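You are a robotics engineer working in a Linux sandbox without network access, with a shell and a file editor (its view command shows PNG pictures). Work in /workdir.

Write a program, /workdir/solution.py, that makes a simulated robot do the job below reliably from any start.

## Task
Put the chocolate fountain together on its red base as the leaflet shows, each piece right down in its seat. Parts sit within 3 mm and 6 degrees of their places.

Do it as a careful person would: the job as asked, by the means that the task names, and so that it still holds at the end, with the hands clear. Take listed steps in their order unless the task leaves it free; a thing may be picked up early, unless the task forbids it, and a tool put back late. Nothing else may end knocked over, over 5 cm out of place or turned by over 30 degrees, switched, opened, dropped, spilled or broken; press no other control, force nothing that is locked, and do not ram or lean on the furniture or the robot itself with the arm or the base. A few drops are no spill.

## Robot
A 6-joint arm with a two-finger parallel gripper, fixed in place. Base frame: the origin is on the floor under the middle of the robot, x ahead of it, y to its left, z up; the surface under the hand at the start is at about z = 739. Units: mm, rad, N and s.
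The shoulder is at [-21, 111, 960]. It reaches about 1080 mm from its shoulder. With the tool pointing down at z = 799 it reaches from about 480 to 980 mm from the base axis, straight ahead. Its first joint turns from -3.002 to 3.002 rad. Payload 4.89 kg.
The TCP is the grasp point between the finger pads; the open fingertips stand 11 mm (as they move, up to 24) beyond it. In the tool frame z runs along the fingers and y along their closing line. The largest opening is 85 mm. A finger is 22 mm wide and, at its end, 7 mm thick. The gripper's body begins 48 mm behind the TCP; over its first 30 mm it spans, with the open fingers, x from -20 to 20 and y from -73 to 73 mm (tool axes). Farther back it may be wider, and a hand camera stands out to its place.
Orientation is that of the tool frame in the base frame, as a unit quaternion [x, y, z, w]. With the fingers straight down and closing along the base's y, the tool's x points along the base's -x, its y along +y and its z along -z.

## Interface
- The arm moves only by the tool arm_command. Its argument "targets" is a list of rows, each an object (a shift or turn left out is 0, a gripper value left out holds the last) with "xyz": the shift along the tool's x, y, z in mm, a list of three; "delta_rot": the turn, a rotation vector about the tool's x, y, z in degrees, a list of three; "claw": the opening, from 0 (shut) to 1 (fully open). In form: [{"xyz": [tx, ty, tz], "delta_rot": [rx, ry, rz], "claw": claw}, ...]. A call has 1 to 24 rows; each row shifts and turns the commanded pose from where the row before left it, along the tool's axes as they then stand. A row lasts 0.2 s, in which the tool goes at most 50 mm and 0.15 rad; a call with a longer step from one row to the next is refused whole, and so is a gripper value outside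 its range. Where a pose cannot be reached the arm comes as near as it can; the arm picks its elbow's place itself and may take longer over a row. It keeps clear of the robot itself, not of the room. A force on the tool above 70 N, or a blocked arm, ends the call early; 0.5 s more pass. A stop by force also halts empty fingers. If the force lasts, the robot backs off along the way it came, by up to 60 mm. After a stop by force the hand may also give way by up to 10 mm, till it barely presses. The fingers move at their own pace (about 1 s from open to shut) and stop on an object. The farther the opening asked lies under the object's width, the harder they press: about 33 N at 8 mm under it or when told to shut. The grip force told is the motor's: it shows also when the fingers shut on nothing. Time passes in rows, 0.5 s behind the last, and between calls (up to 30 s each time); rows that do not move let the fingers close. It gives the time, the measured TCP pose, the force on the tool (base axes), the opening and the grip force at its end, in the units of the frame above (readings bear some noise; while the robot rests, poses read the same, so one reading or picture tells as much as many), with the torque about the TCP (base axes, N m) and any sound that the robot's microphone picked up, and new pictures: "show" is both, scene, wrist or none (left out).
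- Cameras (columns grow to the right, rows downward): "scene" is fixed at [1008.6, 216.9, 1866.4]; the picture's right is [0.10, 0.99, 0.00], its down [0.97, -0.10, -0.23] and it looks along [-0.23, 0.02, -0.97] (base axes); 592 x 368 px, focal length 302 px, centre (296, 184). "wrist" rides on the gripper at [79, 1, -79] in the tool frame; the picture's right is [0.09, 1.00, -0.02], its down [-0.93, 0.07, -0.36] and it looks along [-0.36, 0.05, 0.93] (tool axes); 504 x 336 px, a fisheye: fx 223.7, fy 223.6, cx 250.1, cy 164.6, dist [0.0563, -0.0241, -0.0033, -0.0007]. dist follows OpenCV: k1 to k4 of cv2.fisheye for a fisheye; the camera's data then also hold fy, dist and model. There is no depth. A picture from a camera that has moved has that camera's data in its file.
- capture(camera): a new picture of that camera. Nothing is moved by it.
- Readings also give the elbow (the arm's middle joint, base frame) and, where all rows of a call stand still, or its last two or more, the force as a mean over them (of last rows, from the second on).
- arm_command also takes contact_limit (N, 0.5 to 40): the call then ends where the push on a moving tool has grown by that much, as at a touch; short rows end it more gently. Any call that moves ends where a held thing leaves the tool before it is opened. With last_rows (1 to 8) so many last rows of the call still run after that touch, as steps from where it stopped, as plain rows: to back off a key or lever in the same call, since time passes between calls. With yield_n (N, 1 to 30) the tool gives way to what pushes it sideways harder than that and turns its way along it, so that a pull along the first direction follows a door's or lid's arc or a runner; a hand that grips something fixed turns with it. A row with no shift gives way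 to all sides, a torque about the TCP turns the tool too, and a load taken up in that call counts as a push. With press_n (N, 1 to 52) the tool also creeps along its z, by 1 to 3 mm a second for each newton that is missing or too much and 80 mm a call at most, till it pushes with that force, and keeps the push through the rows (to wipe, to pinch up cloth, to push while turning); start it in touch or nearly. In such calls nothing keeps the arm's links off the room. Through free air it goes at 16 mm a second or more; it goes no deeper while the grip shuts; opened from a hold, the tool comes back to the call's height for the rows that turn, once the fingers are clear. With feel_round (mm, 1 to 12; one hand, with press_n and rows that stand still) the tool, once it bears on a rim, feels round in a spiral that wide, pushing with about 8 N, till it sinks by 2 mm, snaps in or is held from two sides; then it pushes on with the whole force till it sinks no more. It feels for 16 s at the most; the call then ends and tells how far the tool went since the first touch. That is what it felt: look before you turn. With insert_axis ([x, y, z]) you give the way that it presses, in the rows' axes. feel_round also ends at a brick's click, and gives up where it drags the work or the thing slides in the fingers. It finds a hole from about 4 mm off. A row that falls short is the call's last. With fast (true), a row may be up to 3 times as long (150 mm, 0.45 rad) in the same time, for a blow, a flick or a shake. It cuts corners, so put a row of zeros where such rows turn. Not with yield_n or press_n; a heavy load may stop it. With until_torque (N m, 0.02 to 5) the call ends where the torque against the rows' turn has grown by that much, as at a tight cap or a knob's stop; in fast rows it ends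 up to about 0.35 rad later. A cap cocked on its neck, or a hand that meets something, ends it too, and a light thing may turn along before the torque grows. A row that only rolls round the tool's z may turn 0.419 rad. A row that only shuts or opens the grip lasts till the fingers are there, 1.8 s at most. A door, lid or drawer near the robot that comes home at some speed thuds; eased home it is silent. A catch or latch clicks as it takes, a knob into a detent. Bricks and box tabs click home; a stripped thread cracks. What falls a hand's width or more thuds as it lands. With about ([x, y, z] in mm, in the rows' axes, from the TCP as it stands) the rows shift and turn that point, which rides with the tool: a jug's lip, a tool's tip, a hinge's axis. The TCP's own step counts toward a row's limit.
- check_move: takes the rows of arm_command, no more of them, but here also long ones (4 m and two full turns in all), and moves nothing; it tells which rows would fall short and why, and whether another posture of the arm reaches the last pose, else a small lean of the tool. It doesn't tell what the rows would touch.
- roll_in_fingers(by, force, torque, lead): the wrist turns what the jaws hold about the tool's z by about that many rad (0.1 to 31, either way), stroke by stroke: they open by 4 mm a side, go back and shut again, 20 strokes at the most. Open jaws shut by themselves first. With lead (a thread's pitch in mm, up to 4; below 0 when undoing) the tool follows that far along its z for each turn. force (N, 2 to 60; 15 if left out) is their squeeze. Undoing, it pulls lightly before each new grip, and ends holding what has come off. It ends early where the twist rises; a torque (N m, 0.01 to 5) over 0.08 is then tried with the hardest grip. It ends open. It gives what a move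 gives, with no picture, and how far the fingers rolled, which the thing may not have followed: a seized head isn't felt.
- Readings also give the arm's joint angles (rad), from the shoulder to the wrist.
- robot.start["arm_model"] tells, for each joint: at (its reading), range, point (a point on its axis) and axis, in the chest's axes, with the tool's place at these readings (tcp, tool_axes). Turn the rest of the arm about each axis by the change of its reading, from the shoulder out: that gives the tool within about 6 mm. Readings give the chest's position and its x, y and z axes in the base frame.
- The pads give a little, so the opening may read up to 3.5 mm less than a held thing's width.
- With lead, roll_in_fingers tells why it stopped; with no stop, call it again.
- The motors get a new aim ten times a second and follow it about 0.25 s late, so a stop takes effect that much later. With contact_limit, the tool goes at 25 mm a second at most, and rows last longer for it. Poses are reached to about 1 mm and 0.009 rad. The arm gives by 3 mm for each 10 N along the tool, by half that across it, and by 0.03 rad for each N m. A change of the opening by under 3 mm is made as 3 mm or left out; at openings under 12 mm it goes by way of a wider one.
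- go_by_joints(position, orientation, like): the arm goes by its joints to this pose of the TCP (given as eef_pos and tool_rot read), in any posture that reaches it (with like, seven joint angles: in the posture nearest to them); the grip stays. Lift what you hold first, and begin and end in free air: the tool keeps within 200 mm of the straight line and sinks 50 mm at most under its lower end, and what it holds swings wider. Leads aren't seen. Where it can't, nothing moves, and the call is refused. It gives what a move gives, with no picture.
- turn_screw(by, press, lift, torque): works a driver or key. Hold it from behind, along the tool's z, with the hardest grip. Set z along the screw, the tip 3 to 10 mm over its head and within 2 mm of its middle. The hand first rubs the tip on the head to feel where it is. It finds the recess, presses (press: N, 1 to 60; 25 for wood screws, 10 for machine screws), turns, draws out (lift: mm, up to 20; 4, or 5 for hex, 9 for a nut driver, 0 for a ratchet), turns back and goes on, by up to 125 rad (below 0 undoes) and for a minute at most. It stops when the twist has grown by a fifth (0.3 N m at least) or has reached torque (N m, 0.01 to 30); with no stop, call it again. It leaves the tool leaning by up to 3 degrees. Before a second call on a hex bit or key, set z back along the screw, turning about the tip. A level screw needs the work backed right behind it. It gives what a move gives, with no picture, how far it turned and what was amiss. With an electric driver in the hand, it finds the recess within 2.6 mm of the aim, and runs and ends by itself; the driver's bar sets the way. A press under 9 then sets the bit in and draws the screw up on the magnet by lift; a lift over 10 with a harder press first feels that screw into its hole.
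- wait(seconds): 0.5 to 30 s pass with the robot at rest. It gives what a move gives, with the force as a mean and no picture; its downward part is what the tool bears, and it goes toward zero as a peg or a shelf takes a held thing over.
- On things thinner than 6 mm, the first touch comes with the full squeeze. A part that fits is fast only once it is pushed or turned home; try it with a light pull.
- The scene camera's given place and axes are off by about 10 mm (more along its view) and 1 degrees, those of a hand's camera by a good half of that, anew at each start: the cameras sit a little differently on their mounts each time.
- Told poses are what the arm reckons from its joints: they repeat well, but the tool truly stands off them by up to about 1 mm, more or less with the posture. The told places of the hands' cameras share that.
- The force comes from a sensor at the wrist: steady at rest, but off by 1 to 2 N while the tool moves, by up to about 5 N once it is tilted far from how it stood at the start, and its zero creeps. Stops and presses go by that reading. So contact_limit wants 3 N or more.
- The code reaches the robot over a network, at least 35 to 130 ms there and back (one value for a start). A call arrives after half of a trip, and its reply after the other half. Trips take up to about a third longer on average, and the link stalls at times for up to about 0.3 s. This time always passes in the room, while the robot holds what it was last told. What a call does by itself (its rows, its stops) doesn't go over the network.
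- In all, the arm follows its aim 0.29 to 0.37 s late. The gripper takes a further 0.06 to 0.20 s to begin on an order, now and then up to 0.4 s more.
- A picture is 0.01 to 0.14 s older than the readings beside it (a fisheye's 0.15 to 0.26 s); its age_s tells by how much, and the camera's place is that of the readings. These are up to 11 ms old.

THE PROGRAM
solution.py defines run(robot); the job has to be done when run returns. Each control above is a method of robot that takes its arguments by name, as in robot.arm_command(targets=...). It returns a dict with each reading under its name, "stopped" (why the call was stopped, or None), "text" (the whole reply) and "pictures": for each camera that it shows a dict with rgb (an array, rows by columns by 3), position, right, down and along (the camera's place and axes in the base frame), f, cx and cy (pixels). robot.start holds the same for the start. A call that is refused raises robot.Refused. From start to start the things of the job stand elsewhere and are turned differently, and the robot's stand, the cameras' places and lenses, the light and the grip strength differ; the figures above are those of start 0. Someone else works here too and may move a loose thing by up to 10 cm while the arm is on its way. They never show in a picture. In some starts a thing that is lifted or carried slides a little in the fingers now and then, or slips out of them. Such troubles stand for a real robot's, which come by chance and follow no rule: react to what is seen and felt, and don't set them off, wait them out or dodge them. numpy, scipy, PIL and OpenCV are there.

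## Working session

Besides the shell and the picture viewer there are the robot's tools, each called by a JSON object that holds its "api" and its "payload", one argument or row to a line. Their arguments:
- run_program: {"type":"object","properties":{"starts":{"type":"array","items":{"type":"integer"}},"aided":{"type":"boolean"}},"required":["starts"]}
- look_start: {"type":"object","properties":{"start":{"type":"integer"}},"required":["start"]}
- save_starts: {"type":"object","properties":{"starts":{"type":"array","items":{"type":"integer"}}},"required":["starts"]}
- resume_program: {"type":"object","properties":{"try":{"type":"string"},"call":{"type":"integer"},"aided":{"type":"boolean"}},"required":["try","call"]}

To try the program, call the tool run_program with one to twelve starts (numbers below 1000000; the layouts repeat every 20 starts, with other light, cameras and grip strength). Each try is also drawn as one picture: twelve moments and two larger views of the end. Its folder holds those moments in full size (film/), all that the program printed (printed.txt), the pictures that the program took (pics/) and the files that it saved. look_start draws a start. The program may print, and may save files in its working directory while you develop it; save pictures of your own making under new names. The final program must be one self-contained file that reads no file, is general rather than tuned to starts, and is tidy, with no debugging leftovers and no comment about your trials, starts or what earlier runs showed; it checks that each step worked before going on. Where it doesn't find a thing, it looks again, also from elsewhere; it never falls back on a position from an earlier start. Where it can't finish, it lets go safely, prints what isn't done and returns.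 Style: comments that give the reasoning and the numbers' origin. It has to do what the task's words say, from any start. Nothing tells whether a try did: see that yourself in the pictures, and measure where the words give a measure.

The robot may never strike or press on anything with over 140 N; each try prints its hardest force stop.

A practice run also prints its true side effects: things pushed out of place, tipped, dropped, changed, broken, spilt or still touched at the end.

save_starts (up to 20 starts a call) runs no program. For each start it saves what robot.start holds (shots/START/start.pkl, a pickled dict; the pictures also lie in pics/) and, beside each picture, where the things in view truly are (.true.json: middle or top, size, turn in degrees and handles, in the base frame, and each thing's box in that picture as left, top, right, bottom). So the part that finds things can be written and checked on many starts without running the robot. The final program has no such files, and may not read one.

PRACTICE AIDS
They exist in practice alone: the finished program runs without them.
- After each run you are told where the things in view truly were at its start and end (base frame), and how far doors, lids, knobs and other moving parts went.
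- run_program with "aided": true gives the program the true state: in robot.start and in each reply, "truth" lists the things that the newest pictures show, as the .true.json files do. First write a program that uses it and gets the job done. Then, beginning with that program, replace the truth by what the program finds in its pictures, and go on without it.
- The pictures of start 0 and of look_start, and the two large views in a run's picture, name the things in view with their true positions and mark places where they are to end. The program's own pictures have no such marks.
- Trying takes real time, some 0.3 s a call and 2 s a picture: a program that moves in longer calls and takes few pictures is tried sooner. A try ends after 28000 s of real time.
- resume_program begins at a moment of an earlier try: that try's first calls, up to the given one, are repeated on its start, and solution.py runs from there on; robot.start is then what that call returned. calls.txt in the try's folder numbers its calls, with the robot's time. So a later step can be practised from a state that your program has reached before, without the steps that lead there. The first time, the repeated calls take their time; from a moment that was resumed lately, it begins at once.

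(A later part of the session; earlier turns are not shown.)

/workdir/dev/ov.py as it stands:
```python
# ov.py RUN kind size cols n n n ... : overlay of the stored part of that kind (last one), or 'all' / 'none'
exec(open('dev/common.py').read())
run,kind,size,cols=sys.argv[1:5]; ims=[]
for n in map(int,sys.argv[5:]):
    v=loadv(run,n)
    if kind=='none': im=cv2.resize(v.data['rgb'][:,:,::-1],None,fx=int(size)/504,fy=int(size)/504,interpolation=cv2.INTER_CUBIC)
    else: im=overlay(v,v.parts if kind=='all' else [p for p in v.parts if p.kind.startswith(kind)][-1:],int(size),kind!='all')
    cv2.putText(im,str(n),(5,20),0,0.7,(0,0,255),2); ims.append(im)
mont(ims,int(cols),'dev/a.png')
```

View /workdir/dev/a.png

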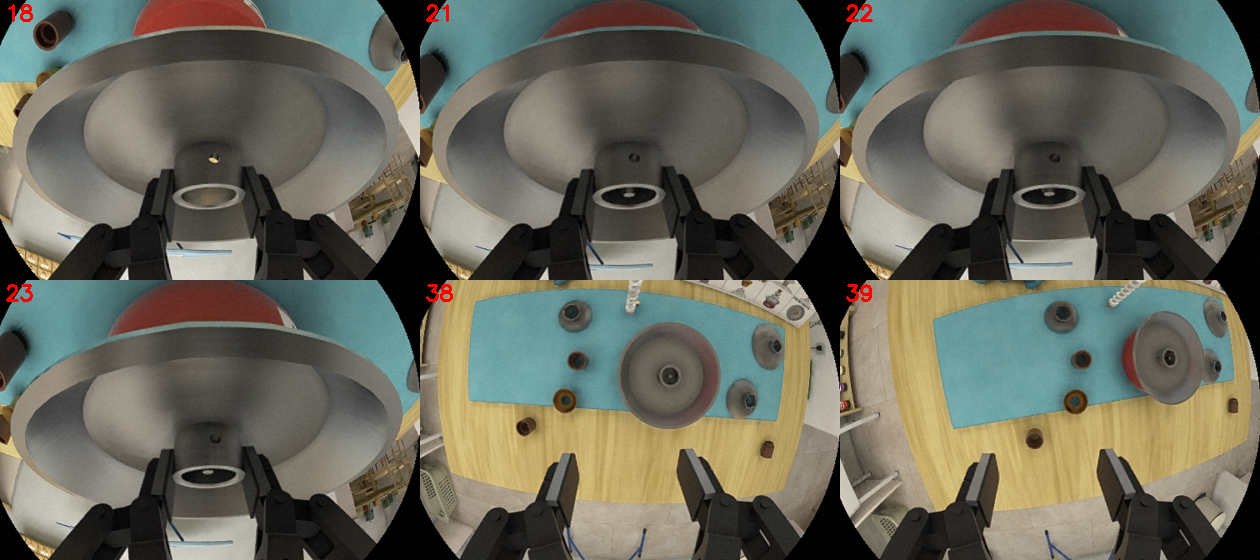

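```bash
cd /workdir && grep -v "cand\|stock" runs/028_start12250/log.txt | awk -F'[][]' '($2>=18 && $2<=36) || $2>=50' | cut -c1-190 | head -90; python3 dev/ov.py runs/028_start12250 none 420 3 28 29 30 32 33 40 54 56 57
```

```text
[18]   held 0.76 d [ 0.06  0.11 -0.38] rot [-0.2  -0.03  0.1 ] <basin foot [683.4 160.1 916.4] tilt 0.0@91> w 37.60 F [-0.75, -0.08, -2.44]
[18]   fountain base 0.55 [-0.9  -0.25  0.  ]
[18]   seen <base foot [683.2 159.5 759.6] tilt 0.2@-174> 0.57
[18]  stage 31.00 nudge [0. 0. 0.] 25 arrived True off [-0.66 -1.21 31.33] push 0.00
[19]   held 0.78 d [ 0.03  0.38 -0.03] rot [-0.09  0.07  0.04] <basin foot [682.2 158.7 848.1] tilt 0.1@-1> w 37.60 F [-0.59, 0.15, -2.14]
[19]  stage 14.00 nudge [0. 0. 0.] 25 arrived True off [-0.16 -0.24 14.45] push 0.30
[20]   held 0.79 d [ 0.05 -0.36 -0.07] rot [ 0.02 -0.03 -0.01] <basin foot [682.8 158.8 831. ] tilt 0.1@-5> w 37.60 F [-0.54, 0.14, -2.09]
[20]   stopped: row 17: the force on the tool changed b <tcp [678.4 156.4 850. ] lean 25 az 33> short [ 0.03  0.47 -4.59] F [-0.2, 0.8, -0.8]
[20]  stage -5 nudge [0. 0. 0.] 6.20 arrived False off [-0.09 -0.4  -0.41] push 1.40
[21]   held 0.80 d [-0.07  0.08 -0.07] rot [ 0.06  0.19 -0.03] <basin foot [682.9 159.2 816.3] tilt 0.2@6> w 37.60 F [-0.18, 0.6, -0.53]
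[23]   released <basin foot [682.9 159.2 816.3] tilt 0.2@6> -> 0.76 <basin foot [682.9 159.1 816.3] tilt 0.2@14>
[23] SEATED? basin [-0.05 -0.38 -0.32] [ 0.01 -0.36 -0.32] 0.19 t 128.60
[24] pick <auger foot [555.7 144.6 758.3] tilt 0.1@18> <tcp [547.8 144.5 884.1] lean 42 az 1> gap 32.54
[25]   seen <auger foot [555.8 144.8 758.3] tilt 0.0@-95> 0.69
[26]   seen <auger foot [555.9 144.8 758.3] tilt 0.1@-139> 0.68
[27]   seen <auger foot [556.2 144.8 758.3] tilt 0.1@-159> 0.65
[28]   held 0.64 d [-0.35 -0.66 -0.02] rot [ 0.14 -0.11 -0.12] <auger foot [556.1 144.6 758.6] tilt 0.1@-139> w 17.90 F [-0.31, 1.08, -0.65]
[29]   held 0.62 d [-5.45  0.21 -0.34] rot [-0.08 -2.79  0.07] <auger foot [525.5 140.2 832. ] tilt 3.3@175> w 17.90 F [-0.14, 1.5, -1.14]
[30]   held 0.48 d [ 18.41  -0.1  -21.24] rot [-0.21 15.25  0.1 ] <auger foot [655.9 152.6 930. ] tilt 15.5@12> w 17.90 F [-0.27, 0.67, -0.72]
[30]   fountain basin 0.51 [0.88 0.27 0.  ]
[30]   seen <basin foot [683.  159.2 816.3] tilt 0.1@2> 0.49
[30]  stage 37 nudge [0. 0. 0.] 25 arrived True off [ 3.57  0.05 47.99] push 22.00
[31]   held 0.41 d [ 21.52   0.19 -18.51] rot [-0.21 16.21  0.09] <auger foot [659.8 153.1 866. ] tilt 14.9@13> w 17.90 F [3.64, 2.63, 21.15]
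[31]   stopped: row 10: the force on the tool changed b <tcp [670.4 157.  985.8] lean 62 az 13> short [ -5.42  -1.46 -14.71] F [-0.2, 1.2, -0.5]
[31]  stage 20 nudge [0. 0. 0.] 25 arrived False off [-14.17  -2.64  33.37] push 0.30
[32]   held 0.45 d [ 23.64  -1.07 -12.85] rot [ 0.09  9.94 -0.58] <auger foot [647.3 150.1 844.7] tilt 19.1@14> w 17.90 F [-0.08, 1.39, -0.48]
[32]  stage 20 nudge [1.5 0.  0. ] 25 arrived True off [ 1.89 -0.83 20.89] push 0.60
[33]   held 0.51 d [  0.35   0.93 -26.88] rot [-0.03  8.89  0.13] <auger foot [658.9 153.6 850. ] tilt 8.8@12> w 17.90 F [-1.02, 1.4, -0.66]
[33]   stopped: row 17: the force on the tool changed b <tcp [663.2 154.2 979.2] lean 84 az 13> short [ 1.2   0.12 -8.08] F [-0.1, 1.4, 0.7]
[33]  stage -5 nudge [0. 0. 0.] 6.20 arrived False off [-16.59  -3.49  15.84] push 1.50
[34]   held 0.42 d [-0.01 -0.22 -0.21] rot [-0.   -0.01  0.06] <auger foot [667.8 155.6 841.5] tilt 5.6@11> w 17.90 F [-0.1, 1.36, -0.02]
[34]   stopped: row 8: the force on the tool changed by <tcp [667.8 155.1 976.7] lean 90 az 13> short [  0.58   0.12 -19.48] F [-0.5, 2.1, 0.8]
[34]  stage -5 nudge [1.5 0.  0. ] 6.20 arrived False off [ 2.38 -0.17 14.68] push 1.60
[35]   held 0.46 d [ -3.79   0.35 -32.04] rot [-0.06 13.87  0.14] <auger foot [655.6 151.8 843.9] tilt 13.5@14> w 17.90 F [-0.43, 1.85, 0.11]
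[35]   stopped: row 24: the force on the tool changed b <tcp [677.  159.5 970.9] lean 101 az 13> short [ -9.51  -2.97 -15.85] F [-0.4, 2.1, 0.1]
[35]  stage -5 nudge [0.75 1.3  0.  ] 6.20 arrived False off [ 3.36  3.05 12.3 ] push 0.90
[35]   stopped:  <tcp [679.1 160.6 970.2] lean 101 az 13> short [ -2.1  -1.1 -23.6] F [2.7, 1.7, 16.2]
[35]  firm 11.63
[36]   held 0.35 d [-14.05  -0.91 -34.2 ] rot [-0.15 15.3  -0.22] <auger foot [655.2 154.6 844.5] tilt 18.5@13> w 17.90 F [2.9, 1.87, 16.23]
[36]   stopped:  <tcp [692.5 166.  983.8] lean 104 az 12> short [-24.89  -8.84 -11.39] F [-1.1, 1.8, -0.9]
[36]   stopped:  <tcp [695.7 167.7 983.2] lean 105 az 12> short [-11.28  -4.51 -11.17] F [-0.5, 1.5, 2.8]
[36]  stage -5 nudge [-0.75  1.3   0.  ] 6.20 arrived False off [-4.7   4.61 30.66] push 3.60
[50]   held 0.53 d [0.02 0.01 0.01] rot [-0.08 -0.17 -0.08] <auger foot [701.4 178.9 911.5] tilt 18.6@4> w 17.90 F [0.34, 1.98, -0.17]
[50]   stopped:  <tcp [ 736.4  182.6 1044.7] lean 118 az 7> short [-60.86 -20.34   3.74] F [0.1, 2.0, 0.2]
[50]   stopped:  <tcp [ 736.6  182.5 1044.5] lean 118 az 7> short [-15.91  -5.15 -23.04] F [0.1, 1.7, -0.2]
[50]  stage -5 nudge [-1.5  2.6  0. ] 26.20 arrived False off [17.36 20.5  89.23] push 0.60
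[51]   held 0.52 d [-0.06  0.15 -0.06] rot [ 0.11 -0.01  0.1 ] <auger foot [701.9 179.8 914.8] tilt 18.2@3> w 17.90 F [0.14, 1.88, 0.02]
[51]   stopped:  <tcp [ 735.5  182.6 1048.5] lean 118 az 7> short [-61.21 -21.71   4.11] F [0.7, 1.9, 0.0]
[51]   stopped:  <tcp [ 736.2  182.3 1048. ] lean 118 az 7> short [-16.    -5.13 -22.96] F [0.7, 1.7, -0.4]
[51]  stage -5 nudge [-2.82  1.03  0.  ] 26.20 arrived False off [17.81 20.17 92.51] push 0.40
[52]   held 0.48 d [-0.02  0.1  -0.02] rot [0.14 0.06 0.14] <auger foot [702.4 179.5 918.2] tilt 17.9@3> w 17.90 F [0.65, 1.78, -0.48]
[52]   stopped:  <tcp [ 735.3  181.3 1052.3] lean 118 az 7> short [-61.15 -22.11   4.36] F [0.5, 2.1, 0.0]
[52]   stopped:  <tcp [ 735.8  182.1 1051.5] lean 118 az 7> short [-15.47  -6.21 -23.12] F [0.2, 1.9, -0.2]
[52]  stage -5 nudge [-2.82 -1.03  0.  ] 26.20 arrived False off [17.37 20.06 96.02] push 0.60
[53]   held 0.54 d [-0.06 -0.08 -0.06] rot [-0.21  0.18 -0.2 ] <auger foot [702.  179.3 921.7] tilt 18.0@3> w 17.90 F [0.16, 2.01, -0.13]
[53]   stopped:  <tcp [ 735.1  181.5 1056.2] lean 118 az 7> short [-59.89 -24.51   3.47] F [0.4, 2.2, -0.6]
[53]   stopped:  <tcp [ 735.1  181.7 1055.3] lean 118 az 7> short [-14.23  -6.01 -23.24] F [0.6, 2.1, -0.2]
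[53]  stage -5 nudge [-1.5 -2.6  0. ] 26.20 arrived False off [17.48 20.5  99.6 ] push 0.60
[54]   held 0.49 d [0.06 0.12 0.06] rot [ 0.15 -0.27  0.14] <auger foot [702.1 179.8 925.2] tilt 17.4@1> w 17.90 F [0.51, 2.09, -0.42]
[54]   stopped:  <tcp [ 734.9  181.5 1060.1] lean 119 az 7> short [-57.16 -24.4    2.96] F [0.5, 2.1, -0.2]
[54]   stopped:  <tcp [ 737.   181.1 1052.2] lean 119 az 7> short [-15.55  -5.34 -16.91] F [0.0, 2.6, -0.1]
[54]  stage -5 nudge [ 0.52 -2.95  0.  ] 26.20 arrived False off [20.08 19.14 96.33] push 0.70
[55]   held 0.53 d [-0.12  0.   -0.12] rot [-0.04  0.29 -0.03] <auger foot [704.6 178.2 922.1] tilt 17.4@3> w 17.90 F [-0.02, 2.55, -0.11]
[55]   stopped:  <tcp [ 736.1  180.7 1056.8] lean 119 az 6> short [-57.07 -22.73   2.9 ] F [0.3, 2.5, -0.4]
[55]   stopped:  <tcp [ 737.1  181.1 1055.5] lean 119 az 6> short [-14.69  -5.84 -23.22] F [0.6, 2.8, 0.0]
[55]  stage -5 nudge [ 2.3  -1.93  0.  ] 26.20 arrived False off [20.91 19.97 99.44] push 0.80
[56]   held 0.51 d [-0.02  0.07 -0.02] rot [ 0.05 -0.02  0.05] <auger foot [705.3 179.3 925.3] tilt 17.0@1> w 17.90 F [0.47, 2.65, -0.18]
[56] TROUBLE the auger does not go into its seat
[56] put down <tcp [548.4 144.  884. ] lean 42 az 1> <auger foot [414.2 142.9 885.6] tilt 93.9@-0>
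[57]   held 0.44 d [-0.   -0.01 -0.01] rot [-0.01 -0.02 -0.01] <auger foot [414.1 142.  955.7] tilt 94.0@-0> w 17.90 F [0.28, 2.11, -0.84]
[59]   released <auger foot [415.  142.6 874.7] tilt 93.5@-0> -> -0.07 <auger foot [414.6 146.5 878.4] tilt 93.3@-1>
[64]   fountain basin 0.52 [19.65  1.37  0.  ]
[67]    there? <auger foot [415.  142.6 874.7] tilt 93.5@-0> 0.12 1 [ 1.13 -1.97  1.79]
[68] pick <auger foot [409.1 128.  758.4] tilt 84.8@5> <tcp [527.3 138.4 787. ] lean 17 az 5> gap 8.52
[69]   seen <auger foot [409.4 128.5 755. ] tilt 83.5@5> 0.75
[70]   seen <auger foot [409.5 128.5 755.3] tilt 83.8@5> 0.74
[71]   seen <auger foot [409.7 128.6 756. ] tilt 84.1@5> 0.74
[71]   stopped: row 6: the force on the tool changed by <tcp [527.  138.6 784.8] lean 16 az 5> short [ 0.   0.2 -4.8] F [0.2, 0.4, 0.3]
[72]   held 0.73 d [ 0.02  0.15 -0.08] rot [-0.01  0.14  0.01] <auger foot [409.7 128.8 756.1] tilt 84.3@5> w 18.40 F [-0.32, 0.39, -0.22]
[73]   held 0.72 d [-0.01 -0.35 -0.02] rot [ 0.04  0.05 -0.11] <auger foot [409.6 128.3 825.8] tilt 84.3@5> w 18.40 F [-0.41, -0.21, -0.62]
[74]   held 0.61 d [ 0.16  0.22 -0.18] rot [ 0.    0.08 -0.01] <auger foot [703.4 160.  926.1] tilt 0.6@133> w 18.40 F [-0.96, 2.29, -1.36]
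[74]   fountain basin 0.16 [-3.75  8.75  0.  ]
[74]   seen <basin foot [703.2 160.5 822.8] tilt 5.7@-6> 0.53
[74]  stage 37 nudge [0. 0. 0.] 25 arrived True off [-0.09  0.95 36.96] push 0.20
[75]   held 0.63 d [ 0.39 -0.23 -0.44] rot [-0.   0.2  0. ] <auger foot [703.5 160.8 869.1] tilt 0.1@-10> w 18.40 F [-0.76, 1.91, -1.11]
[75]  stage 20 nudge [0. 0. 0.] 25 arrived True off [-0.48 -0.49 20.06] push 1.20
[76]   held 0.63 d [-0.1 -0.1  0. ] rot [ 0.01  0.05 -0.03] <auger foot [703.6 159.9 852.1] tilt 0.2@10> w 18.40 F [-0.06, 1.31, -0.18]
[76]   stopped: row 14: the force on the tool changed b <tcp [686.5 156.1 960.7] lean 69 az 13> short [  0.3    0.53 -13.5 ] F [-0.3, 1.2, 0.3]
[76]  stage -5 nudge [0. 0. 0.] 7.20 arrived False off [-0.62 -0.58  8.45] push 1.70
[76]  firm -0.97
```

View /workdir/dev/a.png

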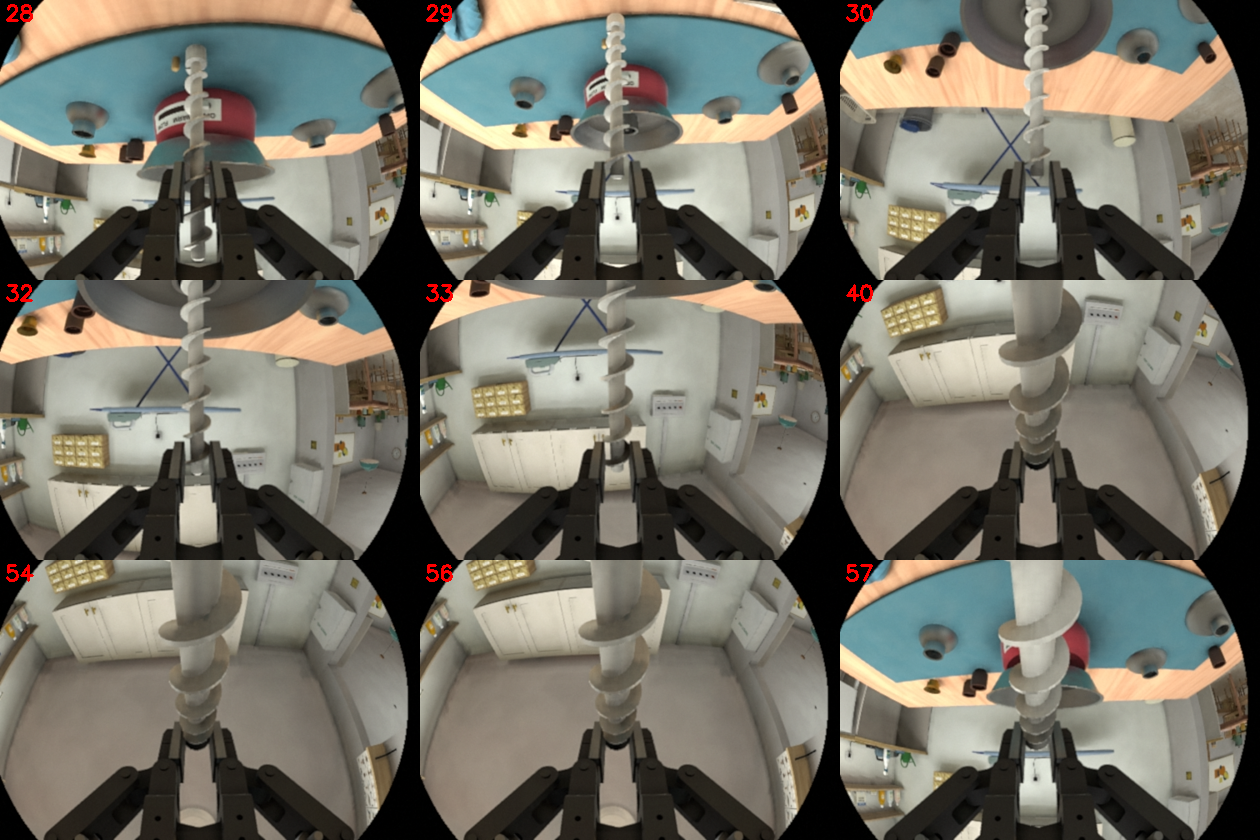

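```bash
cd /workdir && ls && ls runs | tail -30 && wc -l src/*.py && cat src/a_base.py src/b_shapes.py
```

```text
__pycache__
dev
pics
runs
shots
solution.py
src
start0
024_start96
024_start97
024_start98
024_start99
025_start100
025_start101
025_start102
025_start103
025_start104
025_start105
026_start106
026_start107
026_start108
026_start109
026_start110
026_start112
027_start2040
027_start3061
027_start4082
027_start5103
027_start6124
027_start7145
027_start8166
027_start9187
028_start10208
028_start11229
028_start12250
028_start13271
028_start14292
028_start8166
   86 src/a_base.py
  200 src/b_shapes.py
  274 src/c_vision.py
  239 src/d_scene.py
  205 src/e_arm.py
  215 src/f_plan.py
  371 src/g_job.py
 1590 total
"""Puts the chocolate fountain together on its red base, in the leaflet's order.

All pieces are solids of revolution, so their poses come from laying their outlines on the
edges in the hand camera's pictures.  The same fit calibrates that camera's mount and the
size of the set, which brings poses to under a millimetre; the sockets ask for that.

Each piece is checked on the way down to it, gripped across its hub with the hand leaning,
checked again in the fingers and over the fountain, and lowered until it is felt to bear on
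its seat.  It counts once two pictures show it there with the fingers open.  Whatever goes
otherwise raises Trouble: the hand then gets itself empty and clear, looks over the table
anew, and takes the work up from what it finds.

Lengths are in mm, forces in N and angles in rad, unless degrees are named.
"""
import collections
import contextlib
import functools
import itertools

import cv2
import numpy as np
from scipy import ndimage
from scipy.spatial import cKDTree
from scipy.spatial.transform import Rotation

UP = np.array([0.0, 0.0, 1.0])
TABLE_Z = 739.0  # as the task gives it; only a first guess, the cameras find the true heights
rad = np.radians


class Trouble(Exception):
    """A step did not go as planned."""


class Pose(collections.namedtuple("Pose", "tcp tool")):
    """The hand's grasp point and its axes (columns), in the base frame."""

    def shifted(self, by):
        return Pose(self.tcp + by, self.tool)


def first(pair):
    return pair[0]


def unit(v):
    v = np.asarray(v, float)
    return v / np.maximum(np.linalg.norm(v, axis=-1, keepdims=True), 1e-12)


def turn(rotvec):
    return Rotation.from_rotvec(rotvec).as_matrix()


def heading(azimuth):
    return np.array([np.cos(azimuth), np.sin(azimuth), 0.0])


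def azimuth_of(v):
    return np.arctan2(v[1], v[0])


def level_length(v):
    return np.hypot(v[..., 0], v[..., 1])


def angle_between(a, b):
    return np.arctan2(np.linalg.norm(np.cross(a, b)), a @ b)


def swing(a, b):
    """The shortest turn that takes direction a to direction b."""
    return turn(unit(np.cross(a, b)) * angle_between(a, b))


def leaning(azimuth, lean):
    """Tool axes that point down and by lean towards azimuth, the camera trailing underneath."""
    return turn(UP * azimuth) @ turn((0, np.pi - lean, 0))


def grid_points(centre, reach, step, z):
    """A level grid round centre; reach is one length, or one for x and one for y."""
    x, y = (middle + np.arange(-half, half + 0.1, step) for middle, half in zip(centre, np.resize(reach, 2)))
    return np.stack(np.meshgrid(x, y, [z], indexing="ij"), -1)[:, :, 0]


# ------------------------------------------------------------------------------ the pieces

class Shape:
    """A solid of revolution.

    The profile (radius, height) runs anticlockwise round the section; SHARP marks the
    corners that show as circles in a picture.  tilts are the angles (degrees) at which its
    axis can come to rest, and flight is a helix (radius, lowest and highest point, turns).
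    """

    def __init__(self, colour, tilts, profile, flight=None):
        self.colour, self.tilts, self.flight = colour, tilts, flight
        self.corners = np.array([p[:2] for p in profile], float)
        self.sides = list(zip(self.corners, np.roll(self.corners, -1, axis=0)))
        self.radius, self.height = self.corners.max(axis=0)
        self.sharp = [SHARP in p[2:] for p in profile]
        skin = [self.curve(r, z, z, 1, 8.0)[0] for a, b in self.sides
                for r, z in np.linspace(a, b, int(np.linalg.norm(b - a) / 8) + 1, endpoint=False)]
        self.skin = np.vstack(skin + ([self.curve(*flight, 8.0)[0]] if flight else []))

    @staticmethod
    def curve(r, z0, z1, turns, spacing):
        sweep = 2 * np.pi * turns
        t = np.linspace(0, 1, int(np.clip(abs(sweep) * r / spacing, 8, 120)), endpoint=False)
        cos, sin = np.cos(sweep * t), np.sin(sweep * t)
        return (np.column_stack([r * cos, r * sin, z0 + (z1 - z0) * t]),
                unit(np.column_stack([-r * sweep * sin, r * sweep * cos, z1 - z0 + 0 * t])))

    def outline(self, eye, spacing):
        """Points and tangents of the sharp edges, and of the silhouette as seen from eye."""
        lines = [self.curve(*self.flight, spacing)] if self.flight else []
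        for i, ((r0, z0), (r1, z1)) in enumerate(self.sides):
            # A rounded corner shows where just one of its two faces is turned to the eye.
            ring, tangents = self.curve(r0, z0, z0, 1, spacing)
            outward = ring[:, :2] @ eye[:2] / max(r0, 1e-6) - r0
            before, after = (outward * dz > (eye[2] - z0) * dr
                             for dr, dz in ((r0, z0) - self.corners[i - 1], (r1 - r0, z1 - z0)))
            shown = (self.sharp[i] | (before != after)) & (r0 > 0)
            lines.append((ring[shown], tangents[shown]))
            if z1 - z0 < 1.5:
                continue
            # A sight line grazes a cone where the cone's normal is square to it.
            cosine = (r0 + (eye[2] - z0) * (r1 - r0) / (z1 - z0)) / max(np.hypot(*eye[:2]), 1e-6)
            if abs(cosine) > 0.98:
                continue
            n = int(np.hypot(r1 - r0, z1 - z0) / spacing) + 1
            for side in (-1, 1):
                out = heading(np.arctan2(eye[1], eye[0]) + side * np.arccos(cosine))
                along = out * (r1 - r0) + UP * (z1 - z0)
                lines.append((out * r0 + UP * z0 + np.outer(np.arange(n) + 0.5, along / n),
                              np.tile(unit(along), (n, 1))))
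        return map(np.vstack, zip(*lines))

    def hides(self, eye, points):
        """Which of the points lie behind this solid."""
        way, far = unit(eye - points), np.linalg.norm(eye - points, axis=1)[:, None]
        r0, z0 = self.corners.T
        dr, dz = (np.roll(self.corners, -1, axis=0) - self.corners).T
        dz = np.where(np.abs(dz) < 0.01, 0.01, dz)  # a flat ring is a very blunt cone
        # At distance t along a sight line each cone's radius is r + k t; the line meets the
        # cone where its own distance from the axis equals that.
        r, k = r0 + (points[:, 2:] - z0) * dr / dz, way[:, 2:] * dr / dz
        a = (way[:, :2] ** 2).sum(1)[:, None] - k * k
        b = (way[:, :2] * points[:, :2]).sum(1)[:, None] - r * k
        c = (points[:, :2] ** 2).sum(1)[:, None] - r * r
        hidden = np.zeros(len(points), bool)
        with np.errstate(invalid="ignore", divide="ignore"):
            root = np.sqrt(b * b - a * c)
            for t in ((root - b) / a, (-root - b) / a):
                share = (points[:, 2:] + t * way[:, 2:] - z0) / dz
                hidden |= ((t > 0.7) & (t < far) & (share >= 0) & (share <= 1)).any(1)
        return hidden

    def depth(self, rise):
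        """How far the lowest point lies under the middle, if the axis' z is rise."""
        r, z = self.corners.T
        return np.max(r * np.sqrt(max(1 - rise ** 2, 0)) - (z - self.height / 2) * rise)


def tier_profile(rim):
    dome = [(18.2 + (rim - 18.2) * share, z) for share, z in ((0.94, 5), (0.77, 11.5), (0.45, 17))]
    return [(10.2, 8, SHARP), (rim, 0, SHARP), *dome, (18.2, 19.9, SHARP), (18.2, 35.6, SHARP),
            (15.3, 35.6), (14.4, 34.5, SHARP), (14.4, 25.6), (10.2, 25.6, SHARP)]


# The sections were measured from calibrated close-ups of one set.  Other sets differ from it
# by one common factor, which is fitted together with the camera's mount.  The small tilts are
# those of a piece that stands on the mat's edge.
SHARP, SPIGOT = "sharp", 9.0
SHAPES = {
    "base": Shape("red", (0,), [
        (0, 0), (69.8, 0.5, SHARP), (74.8, 5), (68, 48), (64.8, 53.5), (62.2, 56, SHARP),
        (12.9, 55.8, SHARP), (12.6, 65.4, SHARP), (3.6, 65.4), (3.6, 79), (2.6, 80.4, SHARP), (0, 80.4)]),
    "basin": Shape("grey", (0, 5), [
        (14.7, 0, SHARP), (66, 0), (70.7, 3.1, SHARP), (89.7, 37.6, SHARP), (84.8, 37.1, SHARP),
        (69.5, 5.5, SHARP), (19.1, 2.6, SHARP), (19.1, 26.1, SHARP), (15.3, 26.1), (14.4, 25, SHARP)]),
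    "auger": Shape("grey", (0, 90), [
        (0, 0), (9, 0, SHARP), (9, 16.8, SHARP), (4.5, 16.8), (4.5, 164.3, SHARP), (0, 164.3)],
        flight=(9, 19, 157, 7.02)),
    "column piece": Shape("brown", (0, 10, 90, 180), [
        (10.2, 0, SHARP), (13.6, 0.2, SHARP), (13.8, 8.8), (18.0, 8.8, SHARP), (18.1, 40.9, SHARP),
        (15.3, 40.9), (14.4, 39.9, SHARP), (14.4, 31.2, SHARP), (10.2, 31.2, SHARP)]),
    "large tier": Shape("grey", (0, 10), tier_profile(60.3)),
    "medium tier": Shape("grey", (0, 10, 131), tier_profile(48.7)),
    "small tier": Shape("grey", (0, 10, 118), tier_profile(36.8)),
    "crown": Shape("brown", (0, 10, 67, 180), [
        (10.2, 0, SHARP), (13.6, 0.1, SHARP), (13.7, 8.6), (17.9, 8.6, SHARP), (17.9, 19.9, SHARP),
        (25.2, 28.5, SHARP), (23.3, 29.5, SHARP), (16, 21.1), (10.2, 21.1, SHARP)]),
}

# The leaflet's steps, after the base as step 0: the piece, the step whose piece it goes into,
# and the height of its foot on that piece's profile when it is right down.
STEPS = [
    ("base", None, None),
    ("basin", 0, 56.3),
    ("auger", 1, 9.2),
    ("column piece", 1, 17.3),
    ("large tier", 3, 24.0),
    ("column piece", 4, 26.8),
    ("medium tier", 5, 24.0),
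    ("column piece", 6, 26.8),
    ("small tier", 7, 24.0),
    ("crown", 8, 27.0),
]


class Rig:
    """What is calibrated once in a run: the error of the hand camera's told pose (a turn and
    a shift in its own axes) and the size of this set of pieces."""

    def __init__(self):
        self.reset()

    def reset(self):
        self.mount, self.scale = np.zeros(6), 1.0


class Part:
    """A piece at a pose: its middle, and its axes with z from foot to top."""

    def __init__(self, kind, rig, middle, axes=np.eye(3)):
        self.kind, self.shape, self.rig = kind, SHAPES[kind], rig
        self.middle, self.axes = np.array(middle, float), axes
        self.views = []  # the pictures that have shown it at this pose

    def posed(self, middle, axes):
        return Part(self.kind, self.rig, middle, axes)

    def in_hand(self, pose):
        """The same part, given in the tool frame of a hand at pose."""
        return self.posed((self.middle - pose.tcp) @ pose.tool, pose.tool.T @ self.axes)

    def carried_to(self, pose):
        """The reverse of in_hand."""
        return self.posed(pose.tcp + pose.tool @ self.middle, pose.tool @ self.axes)

    def flipped(self):
        """The part end for end: turned about its middle, and about that of its length without the spigot."""
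        return [self.posed(self.middle + self.axis * shift, self.axes * (1, -1, -1)) for shift in (0, SPIGOT)]

    @property
    def axis(self):
        return self.axes[:, 2]

    @property
    def tilt(self):
        return angle_between(self.axis, UP)

    def to_world(self, points):
        return self.middle + self.rig.scale * (points - UP * self.shape.height / 2) @ self.axes.T

    def to_own(self, points):
        return (points - self.middle) @ self.axes / self.rig.scale + UP * self.shape.height / 2

    def at(self, height):
        """The point of the axis at this height of the profile."""
        return self.to_world(UP * height)

    def skin(self):
        return self.to_world(self.shape.skin)


def overlap(a, b):
    """Whether two parts claim the same matter; ones that merely touch share a sixth of it at most."""
    small, large = sorted((a.skin(), b.skin()), key=len)
    return np.mean(cKDTree(large).query(small)[0] < 6) > 0.3


def seat_on(stack):
    """The next piece, as it is to sit on this stack."""
    kind, carrier, height = STEPS[len(stack)]
    rig = stack[0].rig
    return Part(kind, rig, stack[carrier].at(height) + UP * rig.scale * SHAPES[kind].height / 2)


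def headroom(stack):
    """How far above its seat the next piece's foot passes the top of all that stands."""
    return max(part.at(part.shape.height)[2] for part in stack) - seat_on(stack).at(0)[2]
```

```bash
cd /workdir && cat src/c_vision.py
```

```text
# ---------------------------------------------------------------------------------- seeing

# The support (see below) that a new find needs, that a known piece needs to count as unmoved,
# and under which even a half-hidden piece is surely gone.
FOUND, STILL_THERE, GONE = 0.45, 0.35, 0.15


def finger_reach(opening):
    """How far the fingertips stand beyond the TCP: they swing forward as they close."""
    return np.interp(opening, (0, 36, 60, 85), (24, 23, 19.5, 11))


def chroma(rgb):
    """Log ratios of red and of blue to green, which shadows leave alone, and the brightness."""
    smooth = cv2.GaussianBlur(rgb.astype(np.float32), (0, 0), 0.8)
    red, green, blue = np.moveaxis(np.log(smooth + 8), -1, 0)  # + 8 calms the noise in the dark
    return np.dstack([red - green, blue - green, smooth.mean(-1)])


def lookup(image, pixels):
    x, y = np.moveaxis(np.rint(pixels).astype(int), -1, 0)
    return image[np.clip(y, 0, image.shape[0] - 1), np.clip(x, 0, image.shape[1] - 1)]


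class View:
    """A picture of the hand camera, with the hand's state and the parts that may hide others."""

    def __init__(self, picture, pose, opening, rig, parts=()):
        self.data, self.pose, self.opening, self.rig, self.parts = picture, pose, opening, rig, parts
        self.rgb = picture["rgb"].astype(np.float32)
        u, _, v = np.linalg.svd(np.column_stack([picture[k] for k in ("right", "down", "along")]))
        self.told_axes = u @ v
        # Edge directions as doubled angles: an outline that lies on edges scores 1, one on
        # plain or cluttered ground 0.  Slopes under 5 grey levels a pixel count as grain, in
        # the shade those under 2.
        smooth = cv2.GaussianBlur(self.rgb, (0, 0), 0.8)
        (dy, dx), grain = np.gradient(smooth, axis=(0, 1)), np.clip(1 + smooth.mean(-1) / 20, 2, 5)
        self.edges = ((dx + 1j * dy) ** 2).sum(-1) / ((dx * dx + dy * dy).sum(-1) + grain ** 2)

    @property
    def eye(self):
        return self.data["position"] + self.told_axes @ self.rig.mount[3:]

    @property
    def axes(self):
        return self.told_axes @ turn(self.rig.mount[:3])

    def project(self, points):
        d = self.data
        v = (points - self.eye) @ self.axes
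        r = np.maximum(np.hypot(v[..., 0], v[..., 1]), 1e-9)
        t = np.minimum(np.arctan2(r, v[..., 2]), 1.4)  # beyond this the lens formula folds back
        k = t * np.polyval([*d["dist"][::-1], 1], t * t) / r
        return np.stack([d["cx"] + d["f"] * k * v[..., 0], d["cy"] + d["fy"] * k * v[..., 1]], -1)

    def is_lit(self, x, y):
        """Which pixels lie well inside the picture and the fisheye's circle."""
        height, width = self.rgb.shape[:2]
        return ((x > 4) & (x < width - 5) & (y > 4) & (y < height - 5)
                & (np.hypot(x - self.data["cx"], y - self.data["cy"]) < 0.47 * width))

    def shows(self, points):
        """Which points lie in the picture and not behind a finger."""
        seen = self.is_lit(*np.moveaxis(self.project(points), -1, 0))
        eye, way = (self.eye - self.pose.tcp) @ self.pose.tool, (points - self.eye) @ self.pose.tool
        half, tip = self.opening / 2, finger_reach(self.opening)
        pad = ((-13, half - 1.5, tip - 42), (13, half + 15, tip + 2))
        links = ((-22, min(half - 6, 14), -80), (22, 75, tip - 35))
        for box, side in itertools.product((pad, links), (-1, 1)):
            t = (np.multiply(box, (1, side, 1)) - eye) / (way[..., None, :] + 1e-12)
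            enter, leave = t.min(-2).max(-1), t.max(-2).min(-1)
            seen &= ~((enter < leave) & (enter < 1) & (leave > 0))
        return seen

    def outline(self, part):
        """The part's visible edge points 2.5 px apart, their pixels and their normals."""
        eye = part.to_own(self.eye)
        spacing = 2.5 * np.linalg.norm(self.eye - part.middle) / self.data["f"]
        own, tangents = part.shape.outline(eye, spacing)
        points = part.to_world(own)
        keep = ~part.shape.hides(eye, own) & self.shows(points)
        sight = unit(part.middle - self.eye)
        for other in self.parts:
            reach = sum(np.hypot(p.shape.radius, p.shape.height / 2) for p in (part, other))
            itself = other.kind == part.kind and np.linalg.norm(other.middle - part.middle) < 30
            if not itself and np.linalg.norm(np.cross(other.middle - self.eye, sight)) < reach:
                keep &= ~other.shape.hides(other.to_own(self.eye), other.to_own(points))
        points = points[keep]
        pixels = self.project(points)
        along = unit(self.project(points + 0.1 * tangents[keep] @ part.axes.T) - pixels)
        normals = along[:, ::-1] * (1, -1)
        # Edges under 2 px apart blur into one, and the outer one has the more contrast.
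        outward = normals * np.sign(((pixels - self.project(part.middle)) * normals).sum(1))[:, None]
        pairs = cKDTree(pixels).query_pairs(2.2, output_type="ndarray")
        i, j = np.vstack([pairs, pairs[:, ::-1]]).T
        inner = i[((pixels[j] - pixels[i]) * outward[i]).sum(1) > 0.1]
        return [np.delete(values, inner, axis=0) for values in (points, pixels, normals)]

    def agreement(self, pixels, normals):
        """How well the picture's edges run along an outline, point by point (-1 to 1)."""
        return (lookup(self.edges, pixels) * (normals @ (1, -1j)) ** 2).real

    def best_shift(self, pixels, normals, reach):
        """The shift within reach (px) that lays a whole outline best on the edges."""
        shifts = grid_points((0, 0), reach, 1, 0)[..., :2].reshape(-1, 2)
        return shifts[self.agreement(pixels + shifts[:, None], normals).sum(1).argmax()]

    def edge_offsets(self, pixels, normals, reach):
        """How far along each normal the best colour edge lies, and how clear it is (0 to 1)."""
        steps = np.arange(-reach - 1.5, reach + 1.6, 0.5)
        line = pixels[:, None] + steps[:, None] * normals[:, None]
        aside = (normals[:, ::-1] * (1, -1))[:, None]
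        colours = sum(cv2.remap(self.rgb, (line + k * aside).astype(np.float32), None, cv2.INTER_LINEAR,
                                borderMode=cv2.BORDER_REPLICATE) for k in (-1, 0, 1)) / 3
        colours = ndimage.gaussian_filter1d(colours, 1.0, axis=1, mode="nearest")
        slope = np.linalg.norm(colours[:, 2:] - colours[:, :-2], axis=2)
        before, here, after = slope[:, :-2], slope[:, 1:-1], slope[:, 2:]
        peak = (here > before) & (here >= after)
        at = steps[2:-2] + 0.25 * (after - before) / np.maximum(2 * here - before - after, 1e-6)
        clear = peak * here ** 2 / (here ** 2 + 8.0 ** 2)
        best = np.arange(len(line)), np.argmax(clear * np.exp(-(steps[2:-2] / reach) ** 2), axis=1)
        return np.where(peak, at, 0)[best], clear[best]

    def colours(self):
        """Masks of the colours that matter, for pictures from well above the table.

        Light and colour cast vary, so colours are judged against the black gripper, which is
        the darkest thing in the picture's lower half, and against the table's wood.  The masks
        are loose: they only propose places for the edges to confirm.
        """
        y, x = np.indices(self.rgb.shape[:2])
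        lower = cv2.blur(self.rgb, (5, 5))[self.is_lit(x, y) & (y > self.data["cy"])]
        black = lower[lower.sum(1) <= np.percentile(lower.sum(1), 20)].mean(0) + 1
        tint = chroma(self.rgb * black.mean() / black)
        red, blue, light = np.moveaxis(tint, -1, 0)
        ground = grid_points(self.eye[:2], 400, 10, TABLE_Z).reshape(-1, 3)
        ground = lookup(tint, self.project(ground[self.shows(ground) & (level_length(ground) > 450)]))
        warm = ground[(ground[:, 0] - ground[:, 1] > 0.12) & (ground[:, 0] < 0.45)]
        wood = np.median(warm, axis=0) if len(warm) > 20 else (0.15, -0.3, 170)
        # In red against green the mat reads about -0.4, grey 0, brown 0.2 and the base 0.8.
        teal = red < -0.16
        bare = (np.hypot(red - wood[0], (blue - wood[1]) / 1.5) < 0.1) & (light > 0.65 * wood[2])
        grey = ~teal & ~bare & (red < 0.16) & (blue > -0.22) & (light > 0.2 * wood[2])
        # The auger is under 25 px wide, and has more blue in it than wood, mat or steel.
        ridge = ndimage.white_tophat(cv2.blur(self.rgb[..., 2], (3, 3)), 25) > 0.15 * wood[2]
        return {"teal": teal, "grey": grey, "white": grey & ridge & (light > 0.7 * wood[2]),
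                "red": (red > 0.45) & (light > 0.25 * wood[2]),
                "brown": (light < 0.5 * wood[2]) & (red > -0.08) & (red - blue > 0.6 * light / wood[2] - 0.17)}

    def has(self, colour, points):
        return lookup(self.colours[colour], self.project(points))


def colour_share(views, colour, points, screens=()):
    """For each point, the share of the views showing it in which it has that colour; screens
    are parts that may hide it."""
    hits, looks = 0, 0
    for view in views:
        seen = view.shows(points)
        for part in screens:
            near = seen & (level_length(points - part.middle) < 3 * part.shape.radius)
            seen[near] = ~part.shape.hides(part.to_own(view.eye), part.to_own(points[near]))
        hits, looks = hits + (seen & view.has(colour, points)), looks + seen
    return hits / np.maximum(looks, 2)  # one view alone says nothing of depth


def support(part, views):
    """How well the pictures bear out a pose: near 0 for a wrong one, 0.5 and up for a right one."""
    votes = np.concatenate([view.agreement(*view.outline(part)[1:]) for view in views])
    # A handful of points proves nothing, hence the 10.  The auger's flight hides part of
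    # the outline that its section predicts.
    return votes.sum() / (len(votes) + 10) * (1.1 if part.shape.flight else 1)


def fit(parts, views, reaches=(4, 3, 2, 2, 1.5, 1.5), slack=5.0, sway=0.2, roam=0, calibrate=False):
    """Moves the parts, and with calibrate the rig too, till their outlines lie on the edges.

    This is Gauss-Newton with edges sought within reaches (px) of each outline, which as a whole
    may be off by roam (px); slack (mm) and sway (rad) say how far the given poses are trusted.
    """
    rig = views[0].rig
    # The task gives the mount's error as some 0.6 degrees and 6 mm; sizes vary by some percent.
    spread = np.r_[np.repeat((0.015, 6, 0.05), (3, 3, 1)) * (1 if calibrate else 1e-6),
                   np.tile(np.r_[slack * np.ones(3), sway, sway, 0.5], len(parts))]
    moved = np.r_[rig.mount, rig.scale - 1.02, np.zeros(6 * len(parts))] * calibrate
    for reach in reaches:
        matrix, pull = np.diag(spread ** -2.0), -moved / spread ** 2
        for view, (i, part) in itertools.product(views, enumerate(parts)):
            points, pixels, normals = view.outline(part)
            if len(points) < 8:
                continue
            shift = view.best_shift(pixels, normals, roam)
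            offsets, clear = view.edge_offsets(pixels + shift, normals, reach)
            weights = 2 * clear / (1 + (3 * offsets / reach) ** 2)  # a clear edge is good to 0.7 px
            slope = np.column_stack([((view.project(points + 0.01 * d) - pixels) * normals).sum(1) / 0.01
                                     for d in np.eye(3)])
            arms = points - part.middle
            jacobian = np.column_stack([np.cross(slope, points - view.eye) @ view.axes, -slope @ view.told_axes,
                                        (slope * arms).sum(1) / rig.scale, slope, np.cross(arms, slope) @ part.axes])
            index = np.r_[:7, 7 + 6 * i:13 + 6 * i]
            matrix[np.ix_(index, index)] += jacobian.T @ (jacobian * weights[:, None])
            pull[index] += jacobian.T @ (weights * (offsets + normals @ shift))
        step = spread * np.linalg.solve(matrix * np.outer(spread, spread), pull * spread)
        moved += step
        if calibrate:
            rig.mount, rig.scale = rig.mount + step[:6], rig.scale + step[6]
        for part, change in zip(parts, step[7:].reshape(-1, 6)):
            part.middle, part.axes = part.middle + change[:3], part.axes @ turn(change[3:])


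def slide(part, views, across, up):
    """The best shift of a part within across and up (mm), as (support, shifted part)."""
    pixel = min(np.linalg.norm(view.eye - part.middle) / view.data["f"] for view in views)
    xy, z = (np.linspace(-r, r, 2 * int(r / pixel / 1.3) + 1) * (r > 1.3 * pixel) for r in (across, up))
    shifts = np.stack(np.meshgrid(xy, xy, z), -1).reshape(-1, 3)
    votes, count = -1e-3 * np.linalg.norm(shifts, axis=1), 10  # of shifts that look alike, the least
    for view in views:
        _, pixels, normals = view.outline(part)
        thin = len(pixels) // 150 + 1
        # Over a short way the outline only shifts in the picture, and many shifts look alike.
        moves = np.rint(view.project(part.middle + shifts) - view.project(part.middle)) @ (1, 1j)
        moves, which = np.unique(moves, return_inverse=True)
        moved = pixels[::thin] + np.column_stack([moves.real, moves.imag])[:, None]
        votes += thin * view.agreement(moved, normals[::thin]).sum(1)[which]
        count += len(pixels)
    return votes.max() / count, part.posed(part.middle + shifts[votes.argmax()], part.axes)


def best_pose(guesses, views, across, up, keep=3):
    """Slides each guess to its best place, fits the most promising, and gives (support, part)."""
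    slid = sorted((slide(guess, views, across, up) for guess in guesses), key=first)[-keep:]
    found = []
    for _, part in slid + [slide(guesses[0], views, 0, 0)]:
        fit([part], views)
        found.append((support(part, views), part))
    return max(found, key=first)


def is_hidden(part, views):
    """Whether the pictures show too little of the part's place to judge by."""
    return sum(len(view.outline(part)[0]) for view in views) < 25


def is_there(part, views, least=STILL_THERE):
    """False if the pictures show that the part is gone."""
    if is_hidden(part, views): return True  #DBG
    score, now = best_pose([part], views, 5, 0)  #DBG
    if score < 0.5: log("   there?", part, score, len(views), now.middle - part.middle)  #DBG
    return is_hidden(part, views) or best_pose([part], views, 5, 0)[0] > least


def track(part, view):
    """Refines a resting part's pose with one more picture; False if that contradicts the others."""
    views = nearest(part.views + [view], part.middle, 7) or [view]
    _, now = best_pose([part], views, 4, 4)
    log("  seen", now, support(now, [view]))  #DBG
    if not is_hidden(now, [view]) and support(now, [view]) < STILL_THERE:
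        return False
    part.middle, part.axes, part.views = now.middle, now.axes, views
    return True


def tipped(tilts):
    """Axes tipped by each of the tilts (degrees), in directions close enough for fit to bridge."""
    return [turn(heading(a) * rad(tilt)) for tilt in tilts
            for a in rad(np.arange(0, 360, 360 if tilt % 180 == 0 else 60 if tilt < 20 else 22.5))]


def nearest(views, point, count):
    return sorted((view for view in views if view.shows(point)),
                  key=lambda view: np.linalg.norm(view.eye - point))[:count]
```

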